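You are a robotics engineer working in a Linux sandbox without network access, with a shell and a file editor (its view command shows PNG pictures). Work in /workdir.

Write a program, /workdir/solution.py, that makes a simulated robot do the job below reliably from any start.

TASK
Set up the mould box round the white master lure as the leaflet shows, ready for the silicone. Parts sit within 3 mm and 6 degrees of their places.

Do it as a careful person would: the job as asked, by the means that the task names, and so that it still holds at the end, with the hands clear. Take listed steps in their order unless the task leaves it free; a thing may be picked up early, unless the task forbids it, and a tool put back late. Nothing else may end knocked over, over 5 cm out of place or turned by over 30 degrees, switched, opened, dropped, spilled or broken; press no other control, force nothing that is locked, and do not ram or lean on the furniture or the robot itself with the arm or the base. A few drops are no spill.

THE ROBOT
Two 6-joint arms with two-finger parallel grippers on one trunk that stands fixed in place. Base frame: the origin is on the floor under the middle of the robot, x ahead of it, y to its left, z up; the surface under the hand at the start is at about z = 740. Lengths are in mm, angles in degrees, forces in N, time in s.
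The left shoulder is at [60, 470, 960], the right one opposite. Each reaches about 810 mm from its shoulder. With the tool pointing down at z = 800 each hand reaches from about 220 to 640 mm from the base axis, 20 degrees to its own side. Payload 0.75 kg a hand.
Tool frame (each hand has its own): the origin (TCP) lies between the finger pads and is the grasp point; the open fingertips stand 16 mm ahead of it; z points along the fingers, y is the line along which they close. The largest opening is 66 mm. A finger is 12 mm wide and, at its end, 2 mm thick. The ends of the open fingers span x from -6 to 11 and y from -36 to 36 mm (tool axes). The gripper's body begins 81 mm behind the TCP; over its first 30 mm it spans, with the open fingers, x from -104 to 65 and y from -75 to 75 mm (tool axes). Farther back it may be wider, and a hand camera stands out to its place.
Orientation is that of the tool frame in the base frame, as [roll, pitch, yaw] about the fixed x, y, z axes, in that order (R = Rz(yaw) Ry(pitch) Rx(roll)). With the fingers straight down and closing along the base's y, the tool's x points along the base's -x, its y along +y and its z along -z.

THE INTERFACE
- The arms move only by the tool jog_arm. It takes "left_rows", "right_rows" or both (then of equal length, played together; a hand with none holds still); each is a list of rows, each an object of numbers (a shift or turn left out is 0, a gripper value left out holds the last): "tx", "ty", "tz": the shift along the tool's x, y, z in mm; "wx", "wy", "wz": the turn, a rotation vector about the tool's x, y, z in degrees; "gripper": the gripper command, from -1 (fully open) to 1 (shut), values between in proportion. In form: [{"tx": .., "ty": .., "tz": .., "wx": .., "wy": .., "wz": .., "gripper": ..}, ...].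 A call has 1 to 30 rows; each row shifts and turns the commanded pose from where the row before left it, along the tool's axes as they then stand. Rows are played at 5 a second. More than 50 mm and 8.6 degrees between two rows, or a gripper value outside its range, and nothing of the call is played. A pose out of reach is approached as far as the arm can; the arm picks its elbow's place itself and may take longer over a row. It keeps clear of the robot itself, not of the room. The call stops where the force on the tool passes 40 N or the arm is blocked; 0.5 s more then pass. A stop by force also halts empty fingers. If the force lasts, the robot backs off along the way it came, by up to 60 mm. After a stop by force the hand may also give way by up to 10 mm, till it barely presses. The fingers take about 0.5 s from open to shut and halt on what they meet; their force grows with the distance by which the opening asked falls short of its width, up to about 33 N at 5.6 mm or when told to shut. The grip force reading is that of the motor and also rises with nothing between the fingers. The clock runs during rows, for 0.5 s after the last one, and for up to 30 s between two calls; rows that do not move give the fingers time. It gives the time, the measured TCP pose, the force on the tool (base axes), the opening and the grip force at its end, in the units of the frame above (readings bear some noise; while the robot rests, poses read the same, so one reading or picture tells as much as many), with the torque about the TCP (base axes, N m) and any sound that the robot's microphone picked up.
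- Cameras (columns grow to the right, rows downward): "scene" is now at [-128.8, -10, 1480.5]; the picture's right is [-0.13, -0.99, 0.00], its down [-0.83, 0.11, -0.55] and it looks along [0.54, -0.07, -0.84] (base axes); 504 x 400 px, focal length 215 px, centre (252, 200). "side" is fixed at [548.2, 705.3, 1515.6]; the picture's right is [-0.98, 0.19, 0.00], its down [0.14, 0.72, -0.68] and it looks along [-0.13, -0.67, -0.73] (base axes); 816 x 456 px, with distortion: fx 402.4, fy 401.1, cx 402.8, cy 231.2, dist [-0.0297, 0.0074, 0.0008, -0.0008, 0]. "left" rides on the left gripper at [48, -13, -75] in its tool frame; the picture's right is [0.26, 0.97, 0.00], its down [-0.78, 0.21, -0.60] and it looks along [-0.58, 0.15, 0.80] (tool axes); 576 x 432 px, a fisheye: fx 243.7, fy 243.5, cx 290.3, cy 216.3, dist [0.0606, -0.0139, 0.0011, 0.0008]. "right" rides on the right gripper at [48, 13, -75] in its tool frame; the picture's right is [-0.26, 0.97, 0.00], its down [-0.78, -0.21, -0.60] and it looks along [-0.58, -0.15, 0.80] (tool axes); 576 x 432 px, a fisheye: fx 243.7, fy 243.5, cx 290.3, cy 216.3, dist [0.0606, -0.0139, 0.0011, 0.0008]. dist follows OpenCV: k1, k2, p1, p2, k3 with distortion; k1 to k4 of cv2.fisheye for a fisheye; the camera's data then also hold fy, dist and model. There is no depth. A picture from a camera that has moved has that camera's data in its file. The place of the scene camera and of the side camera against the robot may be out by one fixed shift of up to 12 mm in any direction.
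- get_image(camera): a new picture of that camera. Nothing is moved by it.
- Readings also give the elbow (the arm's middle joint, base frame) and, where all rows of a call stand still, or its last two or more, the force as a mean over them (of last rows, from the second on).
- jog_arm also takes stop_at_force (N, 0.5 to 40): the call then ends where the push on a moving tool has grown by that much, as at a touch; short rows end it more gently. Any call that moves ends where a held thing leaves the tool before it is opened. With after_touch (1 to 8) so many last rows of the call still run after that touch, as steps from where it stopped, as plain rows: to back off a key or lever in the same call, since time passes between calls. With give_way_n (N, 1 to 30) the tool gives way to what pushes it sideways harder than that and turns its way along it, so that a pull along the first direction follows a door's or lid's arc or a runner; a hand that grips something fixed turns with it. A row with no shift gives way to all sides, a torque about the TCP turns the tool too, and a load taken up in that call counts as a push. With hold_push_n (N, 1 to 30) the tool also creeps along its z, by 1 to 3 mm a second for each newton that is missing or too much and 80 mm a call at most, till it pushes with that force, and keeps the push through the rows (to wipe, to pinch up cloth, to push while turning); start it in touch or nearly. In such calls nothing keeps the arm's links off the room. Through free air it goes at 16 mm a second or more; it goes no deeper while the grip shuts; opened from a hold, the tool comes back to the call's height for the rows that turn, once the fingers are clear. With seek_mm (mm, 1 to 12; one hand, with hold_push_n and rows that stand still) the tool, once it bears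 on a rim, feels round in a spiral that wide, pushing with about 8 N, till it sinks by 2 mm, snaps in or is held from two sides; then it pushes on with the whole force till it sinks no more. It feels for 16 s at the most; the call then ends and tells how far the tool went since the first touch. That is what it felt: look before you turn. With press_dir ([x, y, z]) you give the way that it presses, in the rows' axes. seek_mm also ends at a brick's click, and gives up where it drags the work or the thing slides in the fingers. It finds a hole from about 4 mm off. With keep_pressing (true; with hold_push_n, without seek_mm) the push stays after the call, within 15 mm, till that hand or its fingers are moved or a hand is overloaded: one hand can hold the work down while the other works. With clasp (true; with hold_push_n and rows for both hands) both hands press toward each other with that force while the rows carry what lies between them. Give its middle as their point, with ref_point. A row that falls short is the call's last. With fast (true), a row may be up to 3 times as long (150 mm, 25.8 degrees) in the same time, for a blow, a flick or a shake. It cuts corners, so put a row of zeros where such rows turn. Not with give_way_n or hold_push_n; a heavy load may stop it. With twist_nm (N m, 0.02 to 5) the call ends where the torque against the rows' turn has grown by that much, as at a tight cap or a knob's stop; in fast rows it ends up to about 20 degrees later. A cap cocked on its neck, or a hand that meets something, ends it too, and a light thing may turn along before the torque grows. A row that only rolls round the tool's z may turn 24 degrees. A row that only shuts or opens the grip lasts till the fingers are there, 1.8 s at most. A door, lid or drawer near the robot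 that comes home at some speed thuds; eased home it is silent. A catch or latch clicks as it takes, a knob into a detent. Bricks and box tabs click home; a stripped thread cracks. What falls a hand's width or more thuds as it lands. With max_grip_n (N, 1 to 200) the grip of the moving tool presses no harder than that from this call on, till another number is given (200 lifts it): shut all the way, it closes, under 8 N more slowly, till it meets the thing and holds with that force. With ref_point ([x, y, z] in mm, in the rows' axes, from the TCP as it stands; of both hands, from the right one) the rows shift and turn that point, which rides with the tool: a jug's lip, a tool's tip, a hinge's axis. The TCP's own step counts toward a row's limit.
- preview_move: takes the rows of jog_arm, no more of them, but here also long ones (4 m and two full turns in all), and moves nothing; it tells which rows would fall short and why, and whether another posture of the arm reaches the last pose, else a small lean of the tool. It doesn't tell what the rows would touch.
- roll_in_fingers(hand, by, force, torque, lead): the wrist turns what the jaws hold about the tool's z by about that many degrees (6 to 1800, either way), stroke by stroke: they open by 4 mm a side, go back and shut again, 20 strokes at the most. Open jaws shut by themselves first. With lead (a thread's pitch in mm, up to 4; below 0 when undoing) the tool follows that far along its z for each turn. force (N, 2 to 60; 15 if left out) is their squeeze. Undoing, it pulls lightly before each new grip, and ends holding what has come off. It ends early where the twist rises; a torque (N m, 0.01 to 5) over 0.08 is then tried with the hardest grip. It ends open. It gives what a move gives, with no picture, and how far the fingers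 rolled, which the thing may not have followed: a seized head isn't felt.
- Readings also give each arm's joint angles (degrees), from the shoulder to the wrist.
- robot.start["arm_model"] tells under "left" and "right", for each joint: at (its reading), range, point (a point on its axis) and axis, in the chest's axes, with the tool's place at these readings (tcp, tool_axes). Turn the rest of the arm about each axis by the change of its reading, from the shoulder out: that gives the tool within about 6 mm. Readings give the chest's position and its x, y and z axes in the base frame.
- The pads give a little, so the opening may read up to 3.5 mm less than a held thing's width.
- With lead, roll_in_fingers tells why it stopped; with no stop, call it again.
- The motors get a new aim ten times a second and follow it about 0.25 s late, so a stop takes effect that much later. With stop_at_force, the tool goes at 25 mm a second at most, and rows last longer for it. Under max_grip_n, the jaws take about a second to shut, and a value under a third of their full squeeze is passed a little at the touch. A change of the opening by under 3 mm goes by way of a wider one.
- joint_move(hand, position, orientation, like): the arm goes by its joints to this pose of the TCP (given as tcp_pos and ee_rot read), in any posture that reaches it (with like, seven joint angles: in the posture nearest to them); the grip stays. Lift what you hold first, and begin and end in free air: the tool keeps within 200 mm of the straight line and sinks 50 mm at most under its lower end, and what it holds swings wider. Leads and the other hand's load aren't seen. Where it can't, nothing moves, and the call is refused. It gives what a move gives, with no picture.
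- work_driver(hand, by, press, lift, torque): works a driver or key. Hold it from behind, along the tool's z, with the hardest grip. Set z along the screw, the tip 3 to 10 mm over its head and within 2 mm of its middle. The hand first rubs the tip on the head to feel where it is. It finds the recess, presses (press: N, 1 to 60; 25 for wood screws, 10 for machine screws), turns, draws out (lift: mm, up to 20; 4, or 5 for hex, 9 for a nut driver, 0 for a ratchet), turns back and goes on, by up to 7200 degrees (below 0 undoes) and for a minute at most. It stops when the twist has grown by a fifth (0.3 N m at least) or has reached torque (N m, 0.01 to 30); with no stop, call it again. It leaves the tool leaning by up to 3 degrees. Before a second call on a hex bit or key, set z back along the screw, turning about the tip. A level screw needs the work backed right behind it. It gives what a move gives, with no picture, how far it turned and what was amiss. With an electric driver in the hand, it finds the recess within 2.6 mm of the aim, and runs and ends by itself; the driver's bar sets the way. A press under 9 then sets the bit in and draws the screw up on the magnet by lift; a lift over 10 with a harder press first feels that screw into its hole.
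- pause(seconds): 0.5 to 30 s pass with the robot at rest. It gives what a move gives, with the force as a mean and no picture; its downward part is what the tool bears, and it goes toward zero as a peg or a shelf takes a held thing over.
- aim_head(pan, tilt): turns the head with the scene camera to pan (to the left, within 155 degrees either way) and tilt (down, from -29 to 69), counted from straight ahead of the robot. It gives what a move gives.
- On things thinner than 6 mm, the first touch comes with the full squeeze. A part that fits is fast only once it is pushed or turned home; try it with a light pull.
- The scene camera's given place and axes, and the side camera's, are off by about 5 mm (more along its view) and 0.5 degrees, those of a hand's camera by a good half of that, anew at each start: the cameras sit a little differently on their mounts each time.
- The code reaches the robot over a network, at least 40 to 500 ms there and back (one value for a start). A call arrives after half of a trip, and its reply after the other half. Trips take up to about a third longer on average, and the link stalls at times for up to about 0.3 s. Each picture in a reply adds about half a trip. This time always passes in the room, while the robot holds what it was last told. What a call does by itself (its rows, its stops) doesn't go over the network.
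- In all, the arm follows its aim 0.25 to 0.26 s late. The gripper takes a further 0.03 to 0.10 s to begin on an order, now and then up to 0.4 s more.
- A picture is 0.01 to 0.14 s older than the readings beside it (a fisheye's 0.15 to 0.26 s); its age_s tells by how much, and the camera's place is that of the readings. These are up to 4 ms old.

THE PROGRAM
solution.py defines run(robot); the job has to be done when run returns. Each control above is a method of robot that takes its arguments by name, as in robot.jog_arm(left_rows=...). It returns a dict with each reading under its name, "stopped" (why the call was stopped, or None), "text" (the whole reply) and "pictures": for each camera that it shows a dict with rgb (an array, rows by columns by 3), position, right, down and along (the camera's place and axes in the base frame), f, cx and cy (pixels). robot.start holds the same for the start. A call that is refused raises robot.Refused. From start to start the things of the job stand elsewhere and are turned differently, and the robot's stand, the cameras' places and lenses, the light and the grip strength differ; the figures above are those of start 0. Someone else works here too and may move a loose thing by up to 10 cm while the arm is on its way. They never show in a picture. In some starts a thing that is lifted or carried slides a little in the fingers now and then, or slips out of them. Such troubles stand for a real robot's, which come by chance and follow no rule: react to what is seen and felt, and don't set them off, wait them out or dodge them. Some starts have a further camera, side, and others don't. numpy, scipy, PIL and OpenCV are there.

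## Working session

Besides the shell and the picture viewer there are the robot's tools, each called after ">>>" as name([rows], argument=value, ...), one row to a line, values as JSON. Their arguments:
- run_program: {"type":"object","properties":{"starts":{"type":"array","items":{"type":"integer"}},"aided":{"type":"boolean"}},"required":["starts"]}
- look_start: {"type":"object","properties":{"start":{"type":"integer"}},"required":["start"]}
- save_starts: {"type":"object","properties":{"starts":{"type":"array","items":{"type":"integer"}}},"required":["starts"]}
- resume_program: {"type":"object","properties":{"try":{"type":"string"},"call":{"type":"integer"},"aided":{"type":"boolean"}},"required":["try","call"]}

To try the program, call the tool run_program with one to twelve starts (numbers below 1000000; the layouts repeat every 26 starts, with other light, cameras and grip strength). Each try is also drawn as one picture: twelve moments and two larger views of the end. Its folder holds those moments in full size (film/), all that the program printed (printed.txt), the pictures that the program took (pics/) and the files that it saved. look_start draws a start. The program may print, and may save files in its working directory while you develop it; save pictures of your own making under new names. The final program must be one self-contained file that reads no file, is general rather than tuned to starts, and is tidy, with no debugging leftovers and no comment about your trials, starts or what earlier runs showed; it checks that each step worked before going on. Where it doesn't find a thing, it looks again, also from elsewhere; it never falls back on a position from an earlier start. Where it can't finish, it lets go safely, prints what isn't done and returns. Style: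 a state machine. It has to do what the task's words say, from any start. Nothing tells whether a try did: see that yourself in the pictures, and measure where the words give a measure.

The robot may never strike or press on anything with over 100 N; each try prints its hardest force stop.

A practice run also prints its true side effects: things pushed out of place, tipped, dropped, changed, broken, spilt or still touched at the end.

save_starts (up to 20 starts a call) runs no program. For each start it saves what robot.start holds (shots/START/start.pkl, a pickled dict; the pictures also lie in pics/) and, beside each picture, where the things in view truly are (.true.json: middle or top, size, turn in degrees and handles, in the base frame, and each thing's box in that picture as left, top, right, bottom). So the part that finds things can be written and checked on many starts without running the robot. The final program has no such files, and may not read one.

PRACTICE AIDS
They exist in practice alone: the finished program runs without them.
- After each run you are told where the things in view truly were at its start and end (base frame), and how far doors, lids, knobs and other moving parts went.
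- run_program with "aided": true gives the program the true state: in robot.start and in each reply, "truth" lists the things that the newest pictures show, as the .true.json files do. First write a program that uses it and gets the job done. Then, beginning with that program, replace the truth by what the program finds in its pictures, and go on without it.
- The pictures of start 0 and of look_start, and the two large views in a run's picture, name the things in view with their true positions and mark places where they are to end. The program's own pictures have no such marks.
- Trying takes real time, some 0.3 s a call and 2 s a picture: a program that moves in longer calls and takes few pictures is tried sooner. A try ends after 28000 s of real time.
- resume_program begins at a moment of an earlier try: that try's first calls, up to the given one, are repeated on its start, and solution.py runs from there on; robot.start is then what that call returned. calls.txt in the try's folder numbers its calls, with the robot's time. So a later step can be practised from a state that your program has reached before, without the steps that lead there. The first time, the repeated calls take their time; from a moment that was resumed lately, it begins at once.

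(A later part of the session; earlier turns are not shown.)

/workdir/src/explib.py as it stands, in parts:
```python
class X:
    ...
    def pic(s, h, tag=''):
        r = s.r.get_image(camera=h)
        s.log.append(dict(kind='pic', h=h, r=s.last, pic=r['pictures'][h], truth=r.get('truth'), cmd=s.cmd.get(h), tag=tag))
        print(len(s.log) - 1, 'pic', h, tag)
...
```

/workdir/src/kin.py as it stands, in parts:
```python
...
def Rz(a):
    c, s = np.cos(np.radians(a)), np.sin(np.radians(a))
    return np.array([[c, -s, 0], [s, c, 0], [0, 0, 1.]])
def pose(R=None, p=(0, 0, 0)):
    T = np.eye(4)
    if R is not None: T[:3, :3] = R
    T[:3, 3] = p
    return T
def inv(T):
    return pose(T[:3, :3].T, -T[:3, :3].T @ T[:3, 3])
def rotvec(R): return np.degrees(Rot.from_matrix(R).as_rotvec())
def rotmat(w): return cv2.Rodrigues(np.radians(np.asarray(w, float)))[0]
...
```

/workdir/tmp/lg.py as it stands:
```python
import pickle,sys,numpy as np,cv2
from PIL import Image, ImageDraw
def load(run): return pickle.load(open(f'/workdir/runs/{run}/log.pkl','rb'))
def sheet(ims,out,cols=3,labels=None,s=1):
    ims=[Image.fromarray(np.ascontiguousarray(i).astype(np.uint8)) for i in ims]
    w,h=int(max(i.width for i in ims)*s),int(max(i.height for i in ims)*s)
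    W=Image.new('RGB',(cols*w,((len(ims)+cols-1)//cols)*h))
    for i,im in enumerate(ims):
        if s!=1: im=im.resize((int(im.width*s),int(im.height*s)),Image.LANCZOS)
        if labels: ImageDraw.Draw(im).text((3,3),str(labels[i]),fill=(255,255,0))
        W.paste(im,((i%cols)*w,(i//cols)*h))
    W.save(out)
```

View /workdir/tmp/a.png

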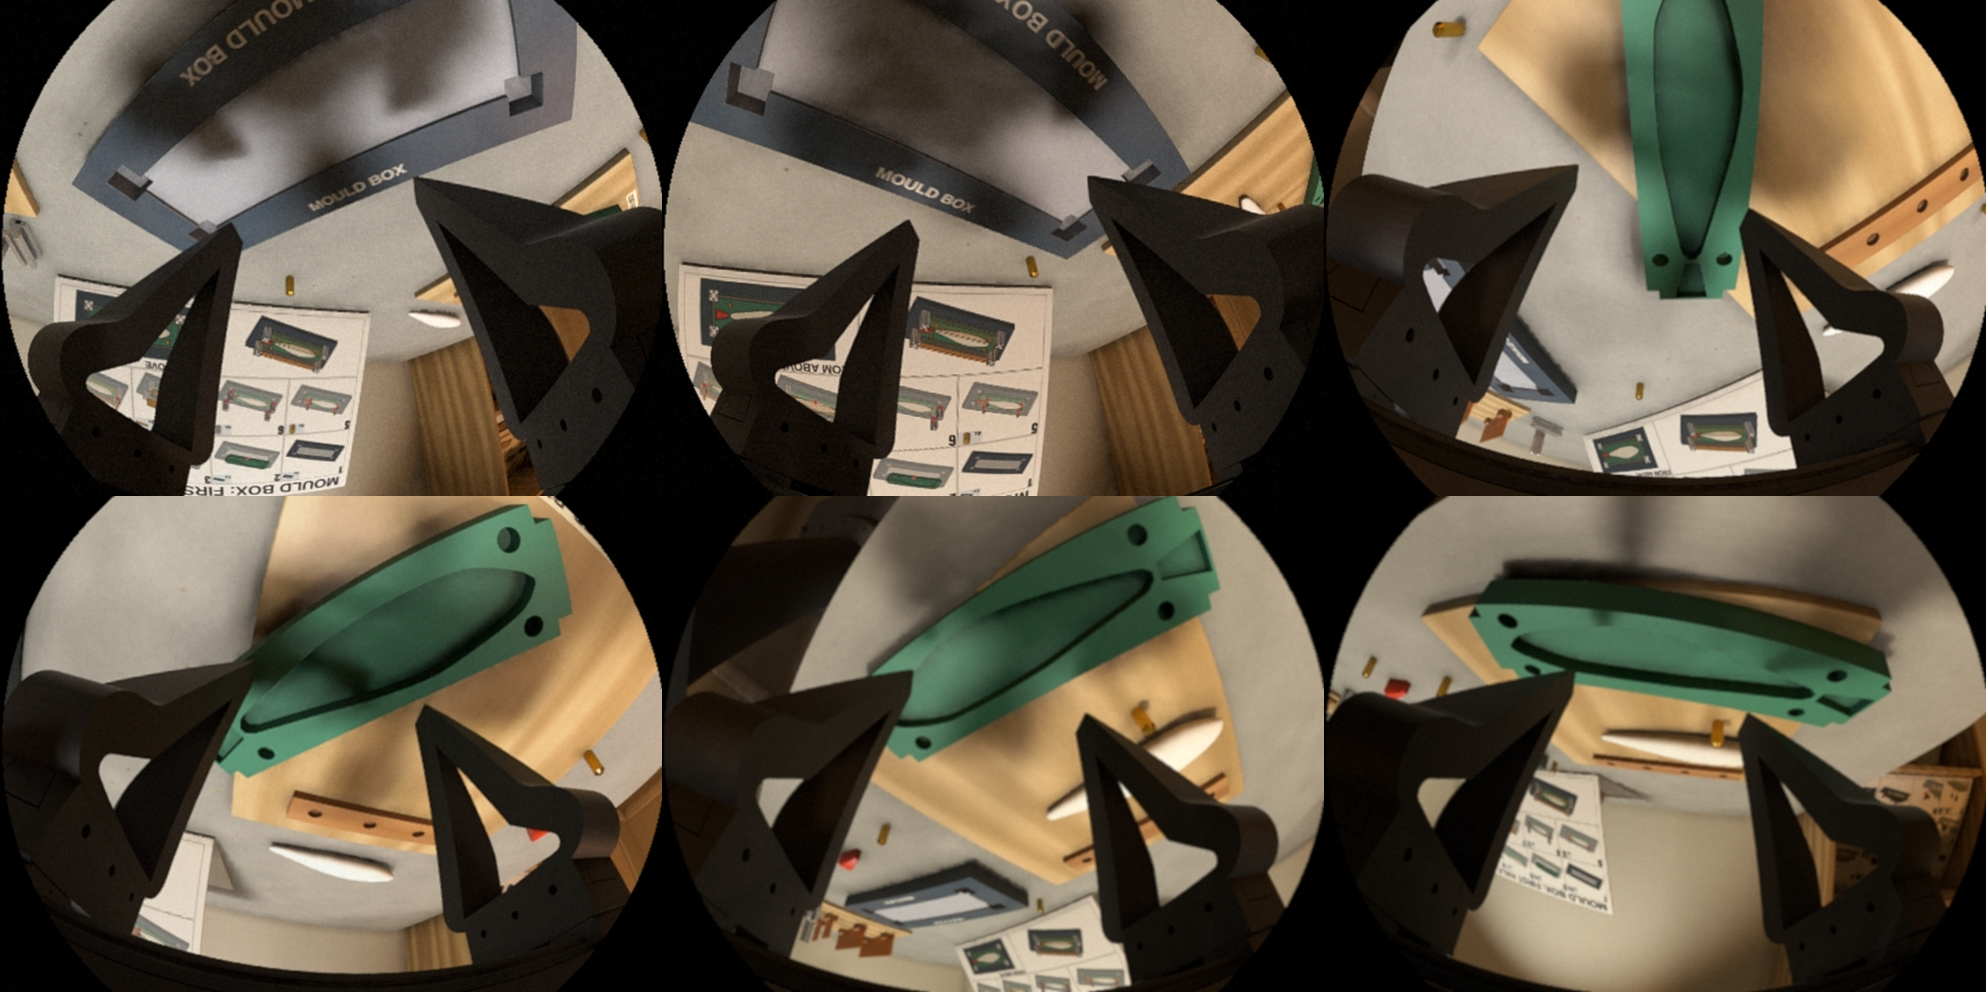

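View /workdir/tmp/b.png

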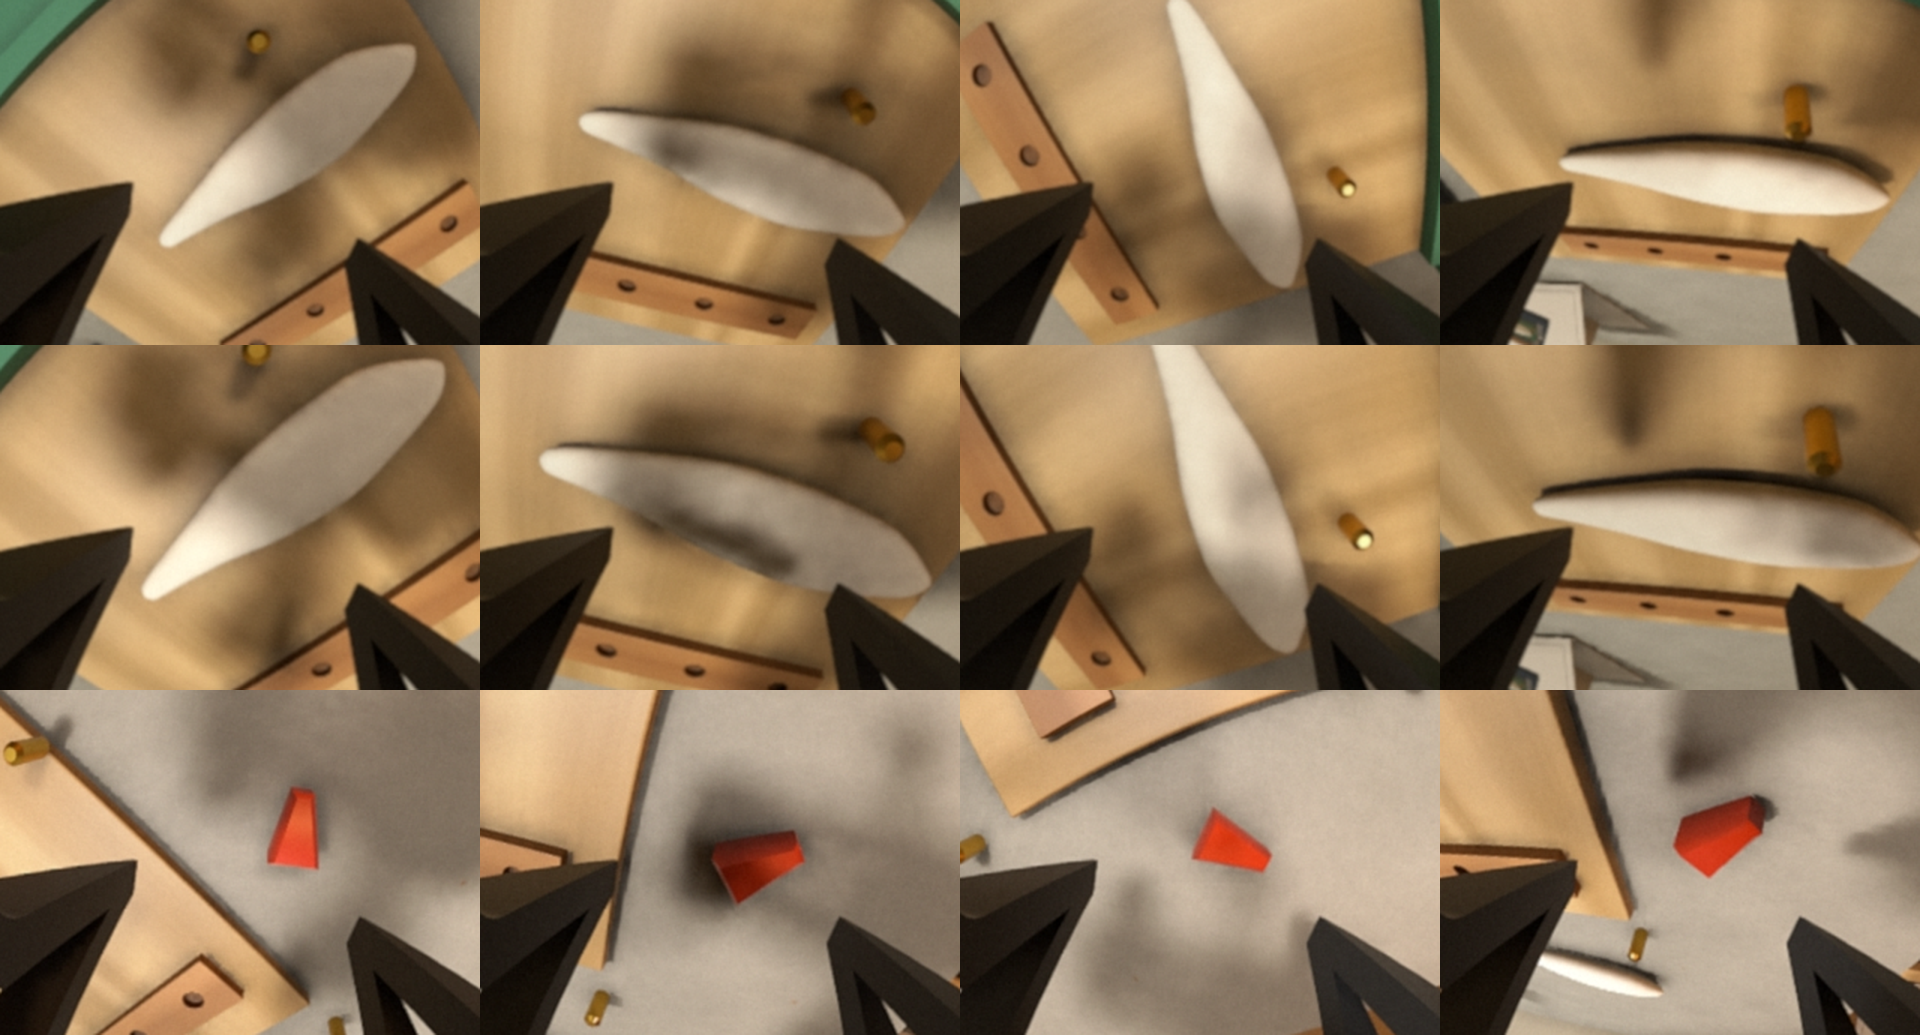

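```bash
cd /workdir; cat > tmp/v0.py <<'E'
import sys; sys.path.insert(0,'/workdir/src')
from kin import *
from lg import load, sheet
np.set_printoptions(suppress=True,linewidth=200,precision=2)
def apply(T,P): return P@T[:3,:3].T+T[:3,3]
class View:
    def __init__(s,pic):
        s.rgb=pic['rgb']; s.f=np.array([pic['f'],pic.get('fy',pic['f'])]); s.c=np.array([pic['cx'],pic['cy']]); s.k=np.array(pic.get('dist',[0]*5),float); s.fish=pic.get('model')=='fisheye'
        U,_,Vt=np.linalg.svd(np.column_stack([pic['right'],pic['down'],pic['along']]))
        s.T=pose(U@Vt,pic['position'])
        s.log=np.log(cv2.GaussianBlur(s.rgb.astype(np.float32),(0,0),.7)+12)
        s.lin=cv2.GaussianBlur(s.rgb.astype(np.float32),(0,0),.6)/60
    def project(s,P):
        r=np.hypot(P[...,0],P[...,1])+1e-9
        if s.fish:
            t=np.arctan2(r,P[...,2]); u=t*t; k=s.k
            g=t*(1+u*(k[0]+u*(k[1]+u*(k[2]+u*k[3]))))/r
        else:
            z=np.maximum(P[...,2],1e-3); u=np.minimum((r/z)**2,4); g=(1+u*(s.k[0]+u*s.k[1]))/z
        return P[...,:2]*g[...,None]*s.f+s.c+OFF
    def rays(s,uv):
        x=(np.asarray(uv,float)-s.c-OFF)/s.f; d=np.linalg.norm(x,axis=-1)+1e-9; t=d.copy(); k=s.k
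        for _ in range(8):
            u=t*t; t=d/(1+u*(k[0]+u*(k[1]+(u*(k[2]+u*k[3]) if s.fish else 0))))
        if not s.fish: t=np.arctan(t)
        return np.concatenate([x*(np.sin(t)/d)[...,None],np.cos(t)[...,None]],-1)
OFF=0.
def sample(img,uv):
    uv=uv.astype(np.float32); return cv2.remap(img,uv[...,0],uv[...,1],cv2.INTER_LINEAR,borderMode=cv2.BORDER_REPLICATE)
def delta(d): return pose(rotmat(d[3:]),d[:3])
def line(a,b,step=4,n=None,trim=1.):
    a,b=np.array(a,float),np.array(b,float); L=np.linalg.norm(b-a)
    n=n or max(2,int(L/step)); t=np.linspace(trim/L,1-trim/L,n)[:,None]
    return a+t*(b-a),np.tile((b-a)/L,(n,1))
def cat(ls): return np.vstack([l[0] for l in ls]),np.vstack([l[1] for l in ls])
def normals(v,M,P,D):
    uv=v.project(apply(M,P)); t=v.project(apply(M,P+.1*D))-uv; t/=np.linalg.norm(t,axis=1)[:,None]+1e-12
    return uv,np.c_[t[:,1],-t[:,0]]
def fingers(v):
    g=cv2.GaussianBlur(v.rgb,(0,0),1.5).astype(int)
    m=((g.max(2)<62)&(g[...,2]-g[...,0]<6)&(g[...,1]-g[...,0]<8)).astype(np.uint8)
    m=cv2.morphologyEx(m,cv2.MORPH_OPEN,np.ones((7,7),np.uint8))
    return cv2.dilate(m,np.ones((7,7),np.uint8))
def profiles(v,uv,n,R,img=None):
    s=np.arange(-R-1,R+1.01,.5); t=np.c_[-n[:,1],n[:,0]]
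    I=sum(sample(v.log if img is None else img,uv[:,None]+s[None,:,None]*n[:,None]+k*t[:,None]) for k in(-1,0,1))/3
    G=(I[:,4:]-I[:,:-4])/2
    m=G.mean(2); return s[2:-2],np.sqrt(m*m+4*((G-m[...,None])**2).mean(2))
def jacob(v,M,P,n):
    uv=v.project(apply(M,P)); J=np.zeros((len(P),6))
    for i in range(6):
        d=np.zeros(6); d[i]=.01; J[:,i]=((v.project(apply(M@delta(d),P))-uv)*n).sum(1)/.01
    return J
def valid(v,uv,M,P):
    H,W=v.rgb.shape[:2]
    if not hasattr(v,'mask'): v.mask=fingers(v)
    ok=(uv[:,0]>3)&(uv[:,0]<W-4)&(uv[:,1]>3)&(uv[:,1]<H-4)&(np.linalg.norm(uv-v.c,axis=1)<278)
    ok[ok]=v.mask[uv[ok,1].astype(int),uv[ok,0].astype(int)]==0
    return ok
def peaks(v,uv,n,R):
    s,E=profiles(v,uv,n,R+1,v.lin)
    pk=(E[:,1:-1]>=E[:,:-2])&(E[:,1:-1]>E[:,2:])
    sc=np.where(pk,E[:,1:-1]*np.exp(-.5*(s[1:-1]/R)**2*2),0); k=sc.argmax(1)+1; i=np.arange(len(k))
    a,b,c=E[i,k-1],E[i,k],E[i,k+1]
    return s[k]+.25*(a-c)/np.minimum(a-2*b+c,-1e-6),np.where(sc.max(1)>0,b,0)
def fit(v,M,model,prior,rng=np.random.default_rng(0),coarse=True,Rs=(4,3,2,2,2)):
    """M: model->camera; prior: 6x6 factor of the spread in model axes"""
    for scale in ((1,.6,.3,.15) if coarse else ()):
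        P,D=model(inv(M)[:3,3]); uv,n=normals(v,M,P,D); ok=valid(v,uv,M,P); P,uv,n=P[ok],uv[ok],n[ok]
        if len(P)<10: return M,0
        J=jacob(v,M,P,n); d=rng.normal(size=(3000,6))@prior.T*scale*rng.uniform(.2,1.3,(3000,1)); d[0]=0
        o=d@J.T; R=int(min(40,np.percentile(np.abs(o),97)+3)); s,E=profiles(v,uv,n,R)
        E=np.minimum(E/.1,1); E=cv2.GaussianBlur(E,(0,1),max(1,R/5))
        k=np.clip(np.round((o+R)*2).astype(int),0,len(s)-1)
        M=M@delta(d[E[np.arange(len(P)),k].sum(1).argmax()])
    for R in Rs:
        P,D=model(inv(M)[:3,3]); uv,n=normals(v,M,P,D); ok=valid(v,uv,M,P); P,uv,n=P[ok],uv[ok],n[ok]
        if len(P)<10: return M,0
        o,e=peaks(v,uv,n,R); J=jacob(v,M,P,n); d=np.zeros(6)
        for _ in range(5):
            w=np.minimum(e/.1,1)**2/(1+((o-J@d)/(R*.3))**2)**2
            d=np.linalg.solve(J.T@(J*w[:,None])+.1*np.linalg.inv(prior@prior.T),J.T@(w*o))
        M=M@delta(d)
    return M,((np.abs(o-J@d)<.8)&(e>.04)).mean()
def draw(v,M,model,z=2,col=(255,0,255),im=None):
    P,D=model(inv(M)[:3,3]); uv=v.project(apply(M,P))
    if im is None: im=cv2.resize(v.rgb,None,fx=z,fy=z,interpolation=cv2.INTER_CUBIC)
    for p in uv:
        if np.abs(p).max()<2000: cv2.circle(im,tuple(np.round(((p+.5)*z-.5)*16).astype(int)),12,col,-1,cv2.LINE_AA,4)
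    return im
def rectify(v,M,x0,x1,y0,y1,z=0,res=6):
    X,Y=np.meshgrid(np.arange(x0,x1,1/res),np.arange(y1,y0,-1/res))
    uv=v.project(apply(M,np.stack([X,Y,0*X+z],-1))).astype(np.float32)
    return cv2.remap(v.rgb,uv[...,0],uv[...,1],cv2.INTER_CUBIC)
def campri(M,t=5,r=3):
    """spread of the camera pose about the wrist, in model axes"""
    A=np.zeros((6,6)); W=pose(None,(0,0,0))
    for i in range(6):
        d=np.zeros(6); d[i]=.01; X=inv(M)@delta(d)@M; A[:,i]=np.r_[X[:3,3],rotvec(X[:3,:3])]/.01
    return A@np.diag([t]*3+[r]*3)
E
cd tmp; cat > pl1.py <<'E'
from v0 import *
def rect(a,b,z,step=4,cx=0,cy=0): 
    c=[(cx+a,cy+b,z),(cx-a,cy+b,z),(cx-a,cy-b,z),(cx+a,cy-b,z)]
    return [line(c[i],c[(i+1)%4],step) for i in range(4)]
def outer(cam):
    ls=rect(135,60,0)
    nn=[(0,1),(-1,0),(0,-1),(1,0)]; lo=rect(135,60,-22)
    for i in range(4):
        if (cam[:2]-ls[i][0][0,:2])@nn[i]>0: ls.append(lo[i])
    for s in(1,-1): ls+=[line((-85,s*30,0),(85,s*30,0)),line((s*101,-17,0),(s*101,17,0))]
    return cat(ls)
L=load('003_start0'); ims=[]; out=[]
for i in (17,18,19,20):
    v=View(L[i][1]['pictures']['right']); W=pose(Rz(149),(434,-88,762)); M=inv(v.T)@W
    M,q=fit(v,M,outer,campri(M)); print(q,(v.T@M)[:3,3],rotvec((v.T@M)[:3,:3]@W[:3,:3].T))
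    ims.append(rectify(v,M,-145,145,-70,70,res=3.3))
sheet(ims,'a.png',2)
E
python3 pl1.py
```

```text
0.7238095238095238 [435.59 -89.99 763.15] [-0.83  1.29  0.39]
0.7232704402515723 [434.89 -92.38 765.37] [-1.55  0.92 -0.63]
0.8198757763975155 [427.16 -87.63 767.53] [ 1.27 -0.73  0.76]
0.7763157894736842 [439.21 -88.96 770.14] [-0.79 -0.01  0.51]
```

View /workdir/tmp/a.png

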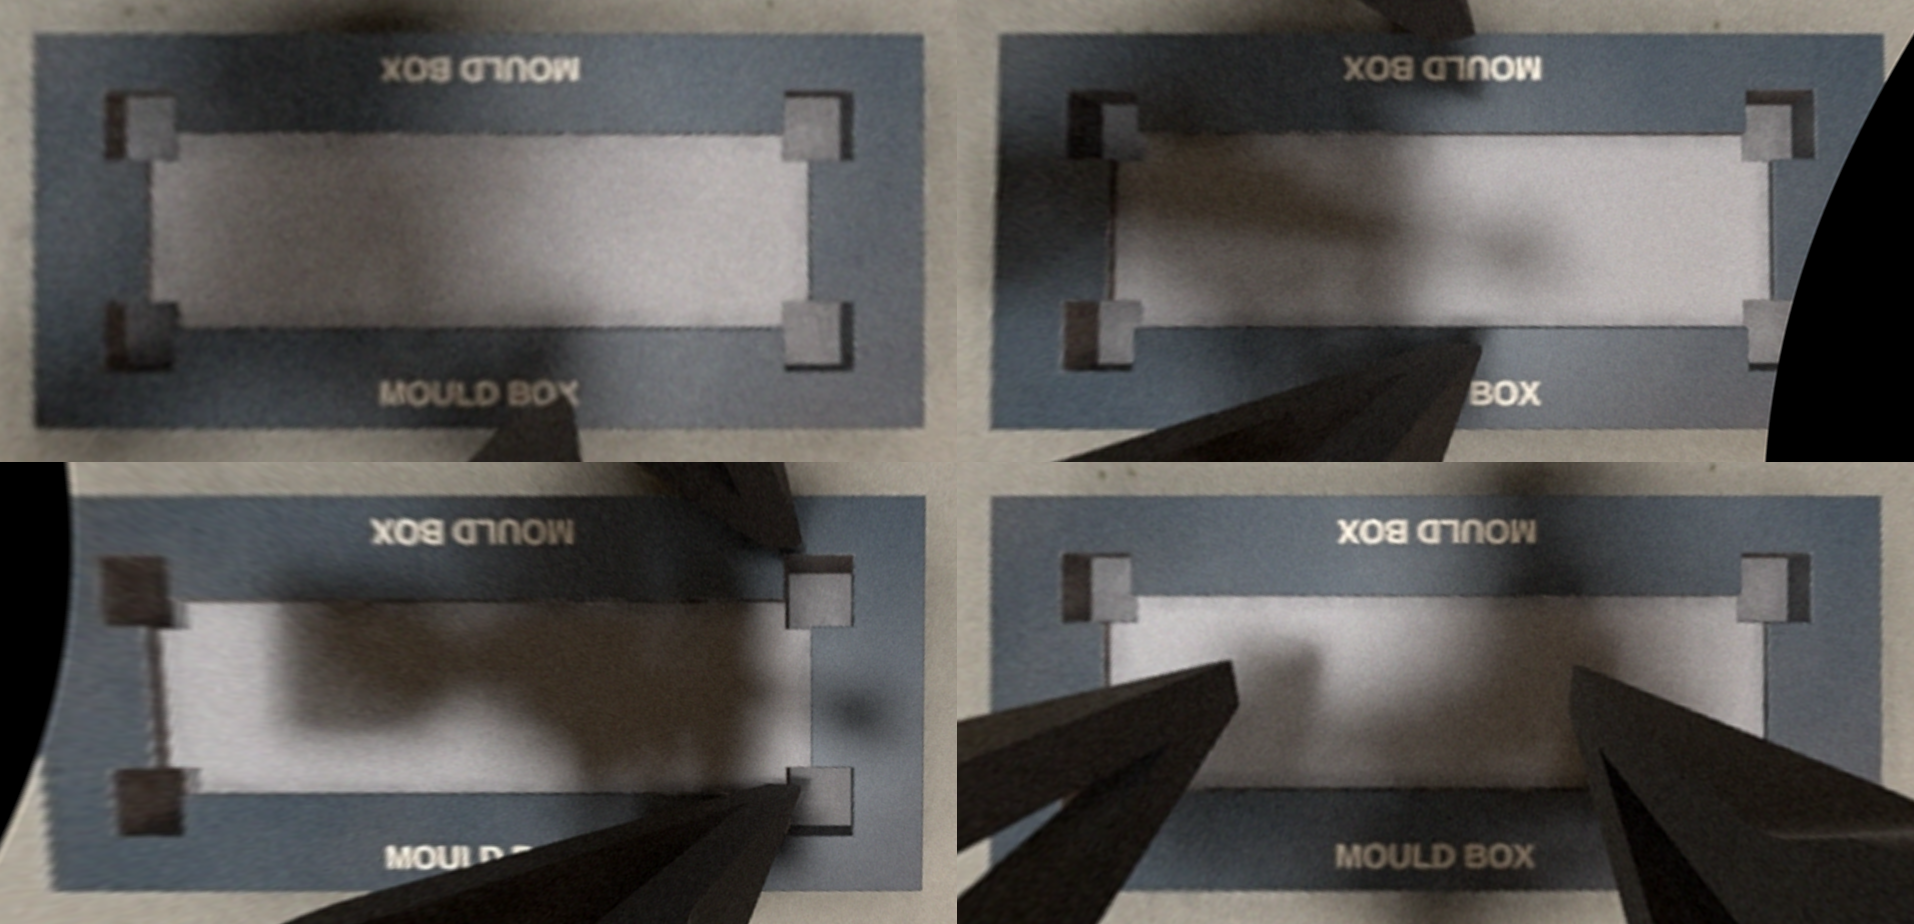

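```bash
cd /workdir/tmp; cat >> v0.py <<'E'
from scipy.optimize import least_squares
def bundle(views,Ms,mk,par,free,lens=False,iters=3,R=2,emin=.05):
    """mk(par,cam)->(P,D) with a fixed count for fixed cam"""
    par=dict(par); Ms=list(Ms)
    for it in range(iters):
        obs=[]
        for v,M in zip(views,Ms):
            cam=inv(M)[:3,3]; P,D=mk(par,cam); uv,n=normals(v,M,P,D); ok=valid(v,uv,M,P)
            o,e=peaks(v,uv,n,R); ok&=e>emin
            obs.append((cam,ok,(uv+o[:,None]*n)[ok],n[ok],np.minimum(e[ok]/.12,1)))
        nf=len(free)+(5 if lens else 0); H=np.zeros((nf,nf)); g=np.zeros(nf); keep=[]; res=[]
        for v,M,(cam,ok,t,n,w) in zip(views,Ms,obs):
            def r(p,M=M): return ((v.project(apply(M,mk(p,cam)[0][ok]))-t)*n).sum(1)
            r0=r(par); A=[(r({**par,k:par[k]+.01})-r0)/.01 for k in free]
            if lens:
                for a,i,e in(('f',0,.01),('f',1,.01),('c',0,.01),('c',1,.01),('k',0,1e-5)):
                    getattr(v,a)[i]+=e; A.append((r(par)-r0)/e); getattr(v,a)[i]-=e
            A=np.array(A).T.reshape(len(r0),nf); B=jacob(v,M,mk(par,cam)[0][ok],n); W=w*w/(1+(r0/.6)**2)
            Bi=np.linalg.inv(B.T@(B*W[:,None])+1e-3*np.eye(6)); C=A.T@(B*W[:,None])
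            H+=A.T@(A*W[:,None])-C@Bi@C.T; g+=A.T@(W*r0)-C@Bi@B.T@(W*r0); keep.append((Bi,C,B.T@(W*r0))); res.append(r0)
        d=-np.linalg.solve(H+1e-2*np.eye(nf),g)
        for i,k in enumerate(free): par[k]+=d[i]
        for j,(v,(Bi,C,b)) in enumerate(zip(views,keep)):
            Ms[j]=Ms[j]@delta(-Bi@(b+C.T@d))
            if lens: v.f+=d[-5:-3]; v.c+=d[-3:-1]; v.k[0]+=d[-1]
    sd=np.sqrt(np.diag(np.linalg.inv(H+1e-2*np.eye(nf))))*.4
    print('med res %.3f'%np.median(np.abs(np.concatenate(res))),' '.join('%s=%.2f(%.2f)'%(k,par[k],sd[i]) for i,k in enumerate(free)),(views[0].f,views[0].c,'%.4f'%views[0].k[0]) if lens else '')
    return par,Ms
E
cat > pl2.py <<'E'
from v0 import *
P0=dict(a=135,b=60,h=22.5,fa=100.5,fb=29.5,fd=1.5,sx=103.2,sy=32,s=10.4,sd=10)
def mk(p,cam):
    ls=[]
    for s in(1,-1):
        ls+=[line((-130,s*p['b'],0),(130,s*p['b'],0),n=50),line((s*p['a'],-56,0),(s*p['a'],56,0),n=25)]
        if s*cam[1]>75: ls.append(line((-130,s*p['b'],-p['h']),(130,s*p['b'],-p['h']),n=50))
        if s*cam[0]>150: ls.append(line((s*p['a'],-56,-p['h']),(s*p['a'],56,-p['h']),n=25))
        z=-p['fd'] if s*cam[1]<30 else 0
        ls.append(line((-88,s*p['fb'],z),(88,s*p['fb'],z),n=40))
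        z=-p['fd'] if s*cam[0]<100 else 0
        ls.append(line((s*p['fa'],-19,z),(s*p['fa'],19,z),n=12))
        for t in(1,-1):
            x0,x1,y0,y1=s*(p['sx']-p['s']),s*(p['sx']+p['s']),t*(p['sy']-p['s']),t*(p['sy']+p['s'])
            ls+=[line((x1,y0,0),(x1,y1,0),n=10),line((x0,y1,0),(x1,y1,0),n=10),line((x0,t*31,0),(x0,y1,0),n=5),line((s*102,y0,0),(x1,y0,0),n=5)]
            c=np.array([s*103,t*32]); d=(c-cam[:2])*np.array([s,t])/cam[2]
            if .25<d[0]<1.2 and abs(d[1])<.6: ls.append(line((x1,t*29,-p['sd']),(x1,t*35,-p['sd']),n=4))
            if .25<d[1]<1.2 and abs(d[0])<.6: ls.append(line((s*100,y1,-p['sd']),(s*106,y1,-p['sd']),n=4))
    return cat(ls)
if __name__=='__main__':
  L=load('003_start0')
  sets=[([L[i][1]['pictures']['right'] for i in (17,18,19,20)]+[e['pic'] for e in load('004_start0') if e['kind']=='pic' and e['tag'].startswith('plate')][::8],pose(Rz(149),(434,-88,762))),
  ([e['pic'] for e in load('004_start6') if e['kind']=='pic' and e['tag'].startswith('plate')][::5],pose(Rz(-101),(505,-82,762)))]
  for pics,W in sets:
    V=[View(p) for p in pics]; Ms=[]
    for v in V:
        M=inv(v.T)@W; M,q=fit(v,M,lambda c:mk(P0,c),campri(M)); Ms.append(M); print('%.2f'%q,end=' ')
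    fr=[k for k in P0 if k!='a']
    p,M2=bundle(V,Ms,mk,P0,fr,iters=5)
    p,M2=bundle(V,M2,mk,p,fr,lens=True,iters=5)
    if W[0,3]==434: sheet([draw(v,M,lambda c:mk(p,c),z=1.6) for v,M in zip(V[1:5],M2[1:5])],'a.png',2)
E
python3 pl2.py
```

```text
0.99 0.90 0.94 0.92 0.89 0.85 0.85 0.87 med res 0.084 b=60.01(0.03) h=22.50(4.00) fa=100.24(0.04) fb=29.25(0.03) fd=2.18(0.05) sx=102.96(0.03) sy=32.06(0.03) s=10.43(0.02) sd=11.11(0.14) 
med res 0.081 b=59.99(0.04) h=22.50(4.00) fa=100.14(0.05) fb=29.20(0.03) fd=2.06(0.06) sx=102.95(0.04) sy=32.05(0.03) s=10.43(0.02) sd=11.06(0.14) (array([243.37, 242.81]), array([290.29, 217.34]), '0.0601')
0.96 0.96 0.96 0.97 0.97 med res 0.064 b=60.08(0.06) h=22.50(4.00) fa=100.48(0.15) fb=29.59(0.07) fd=2.60(0.14) sx=102.95(0.12) sy=32.05(0.07) s=10.50(0.05) sd=10.00(4.00) 
med res 0.062 b=59.99(0.13) h=22.50(4.00) fa=100.37(0.18) fb=29.50(0.10) fd=2.50(0.17) sx=102.92(0.13) sy=31.93(0.13) s=10.52(0.06) sd=10.00(4.00) (array([244.63, 244.6 ]), array([288.43, 215.56]), '0.0555')
```

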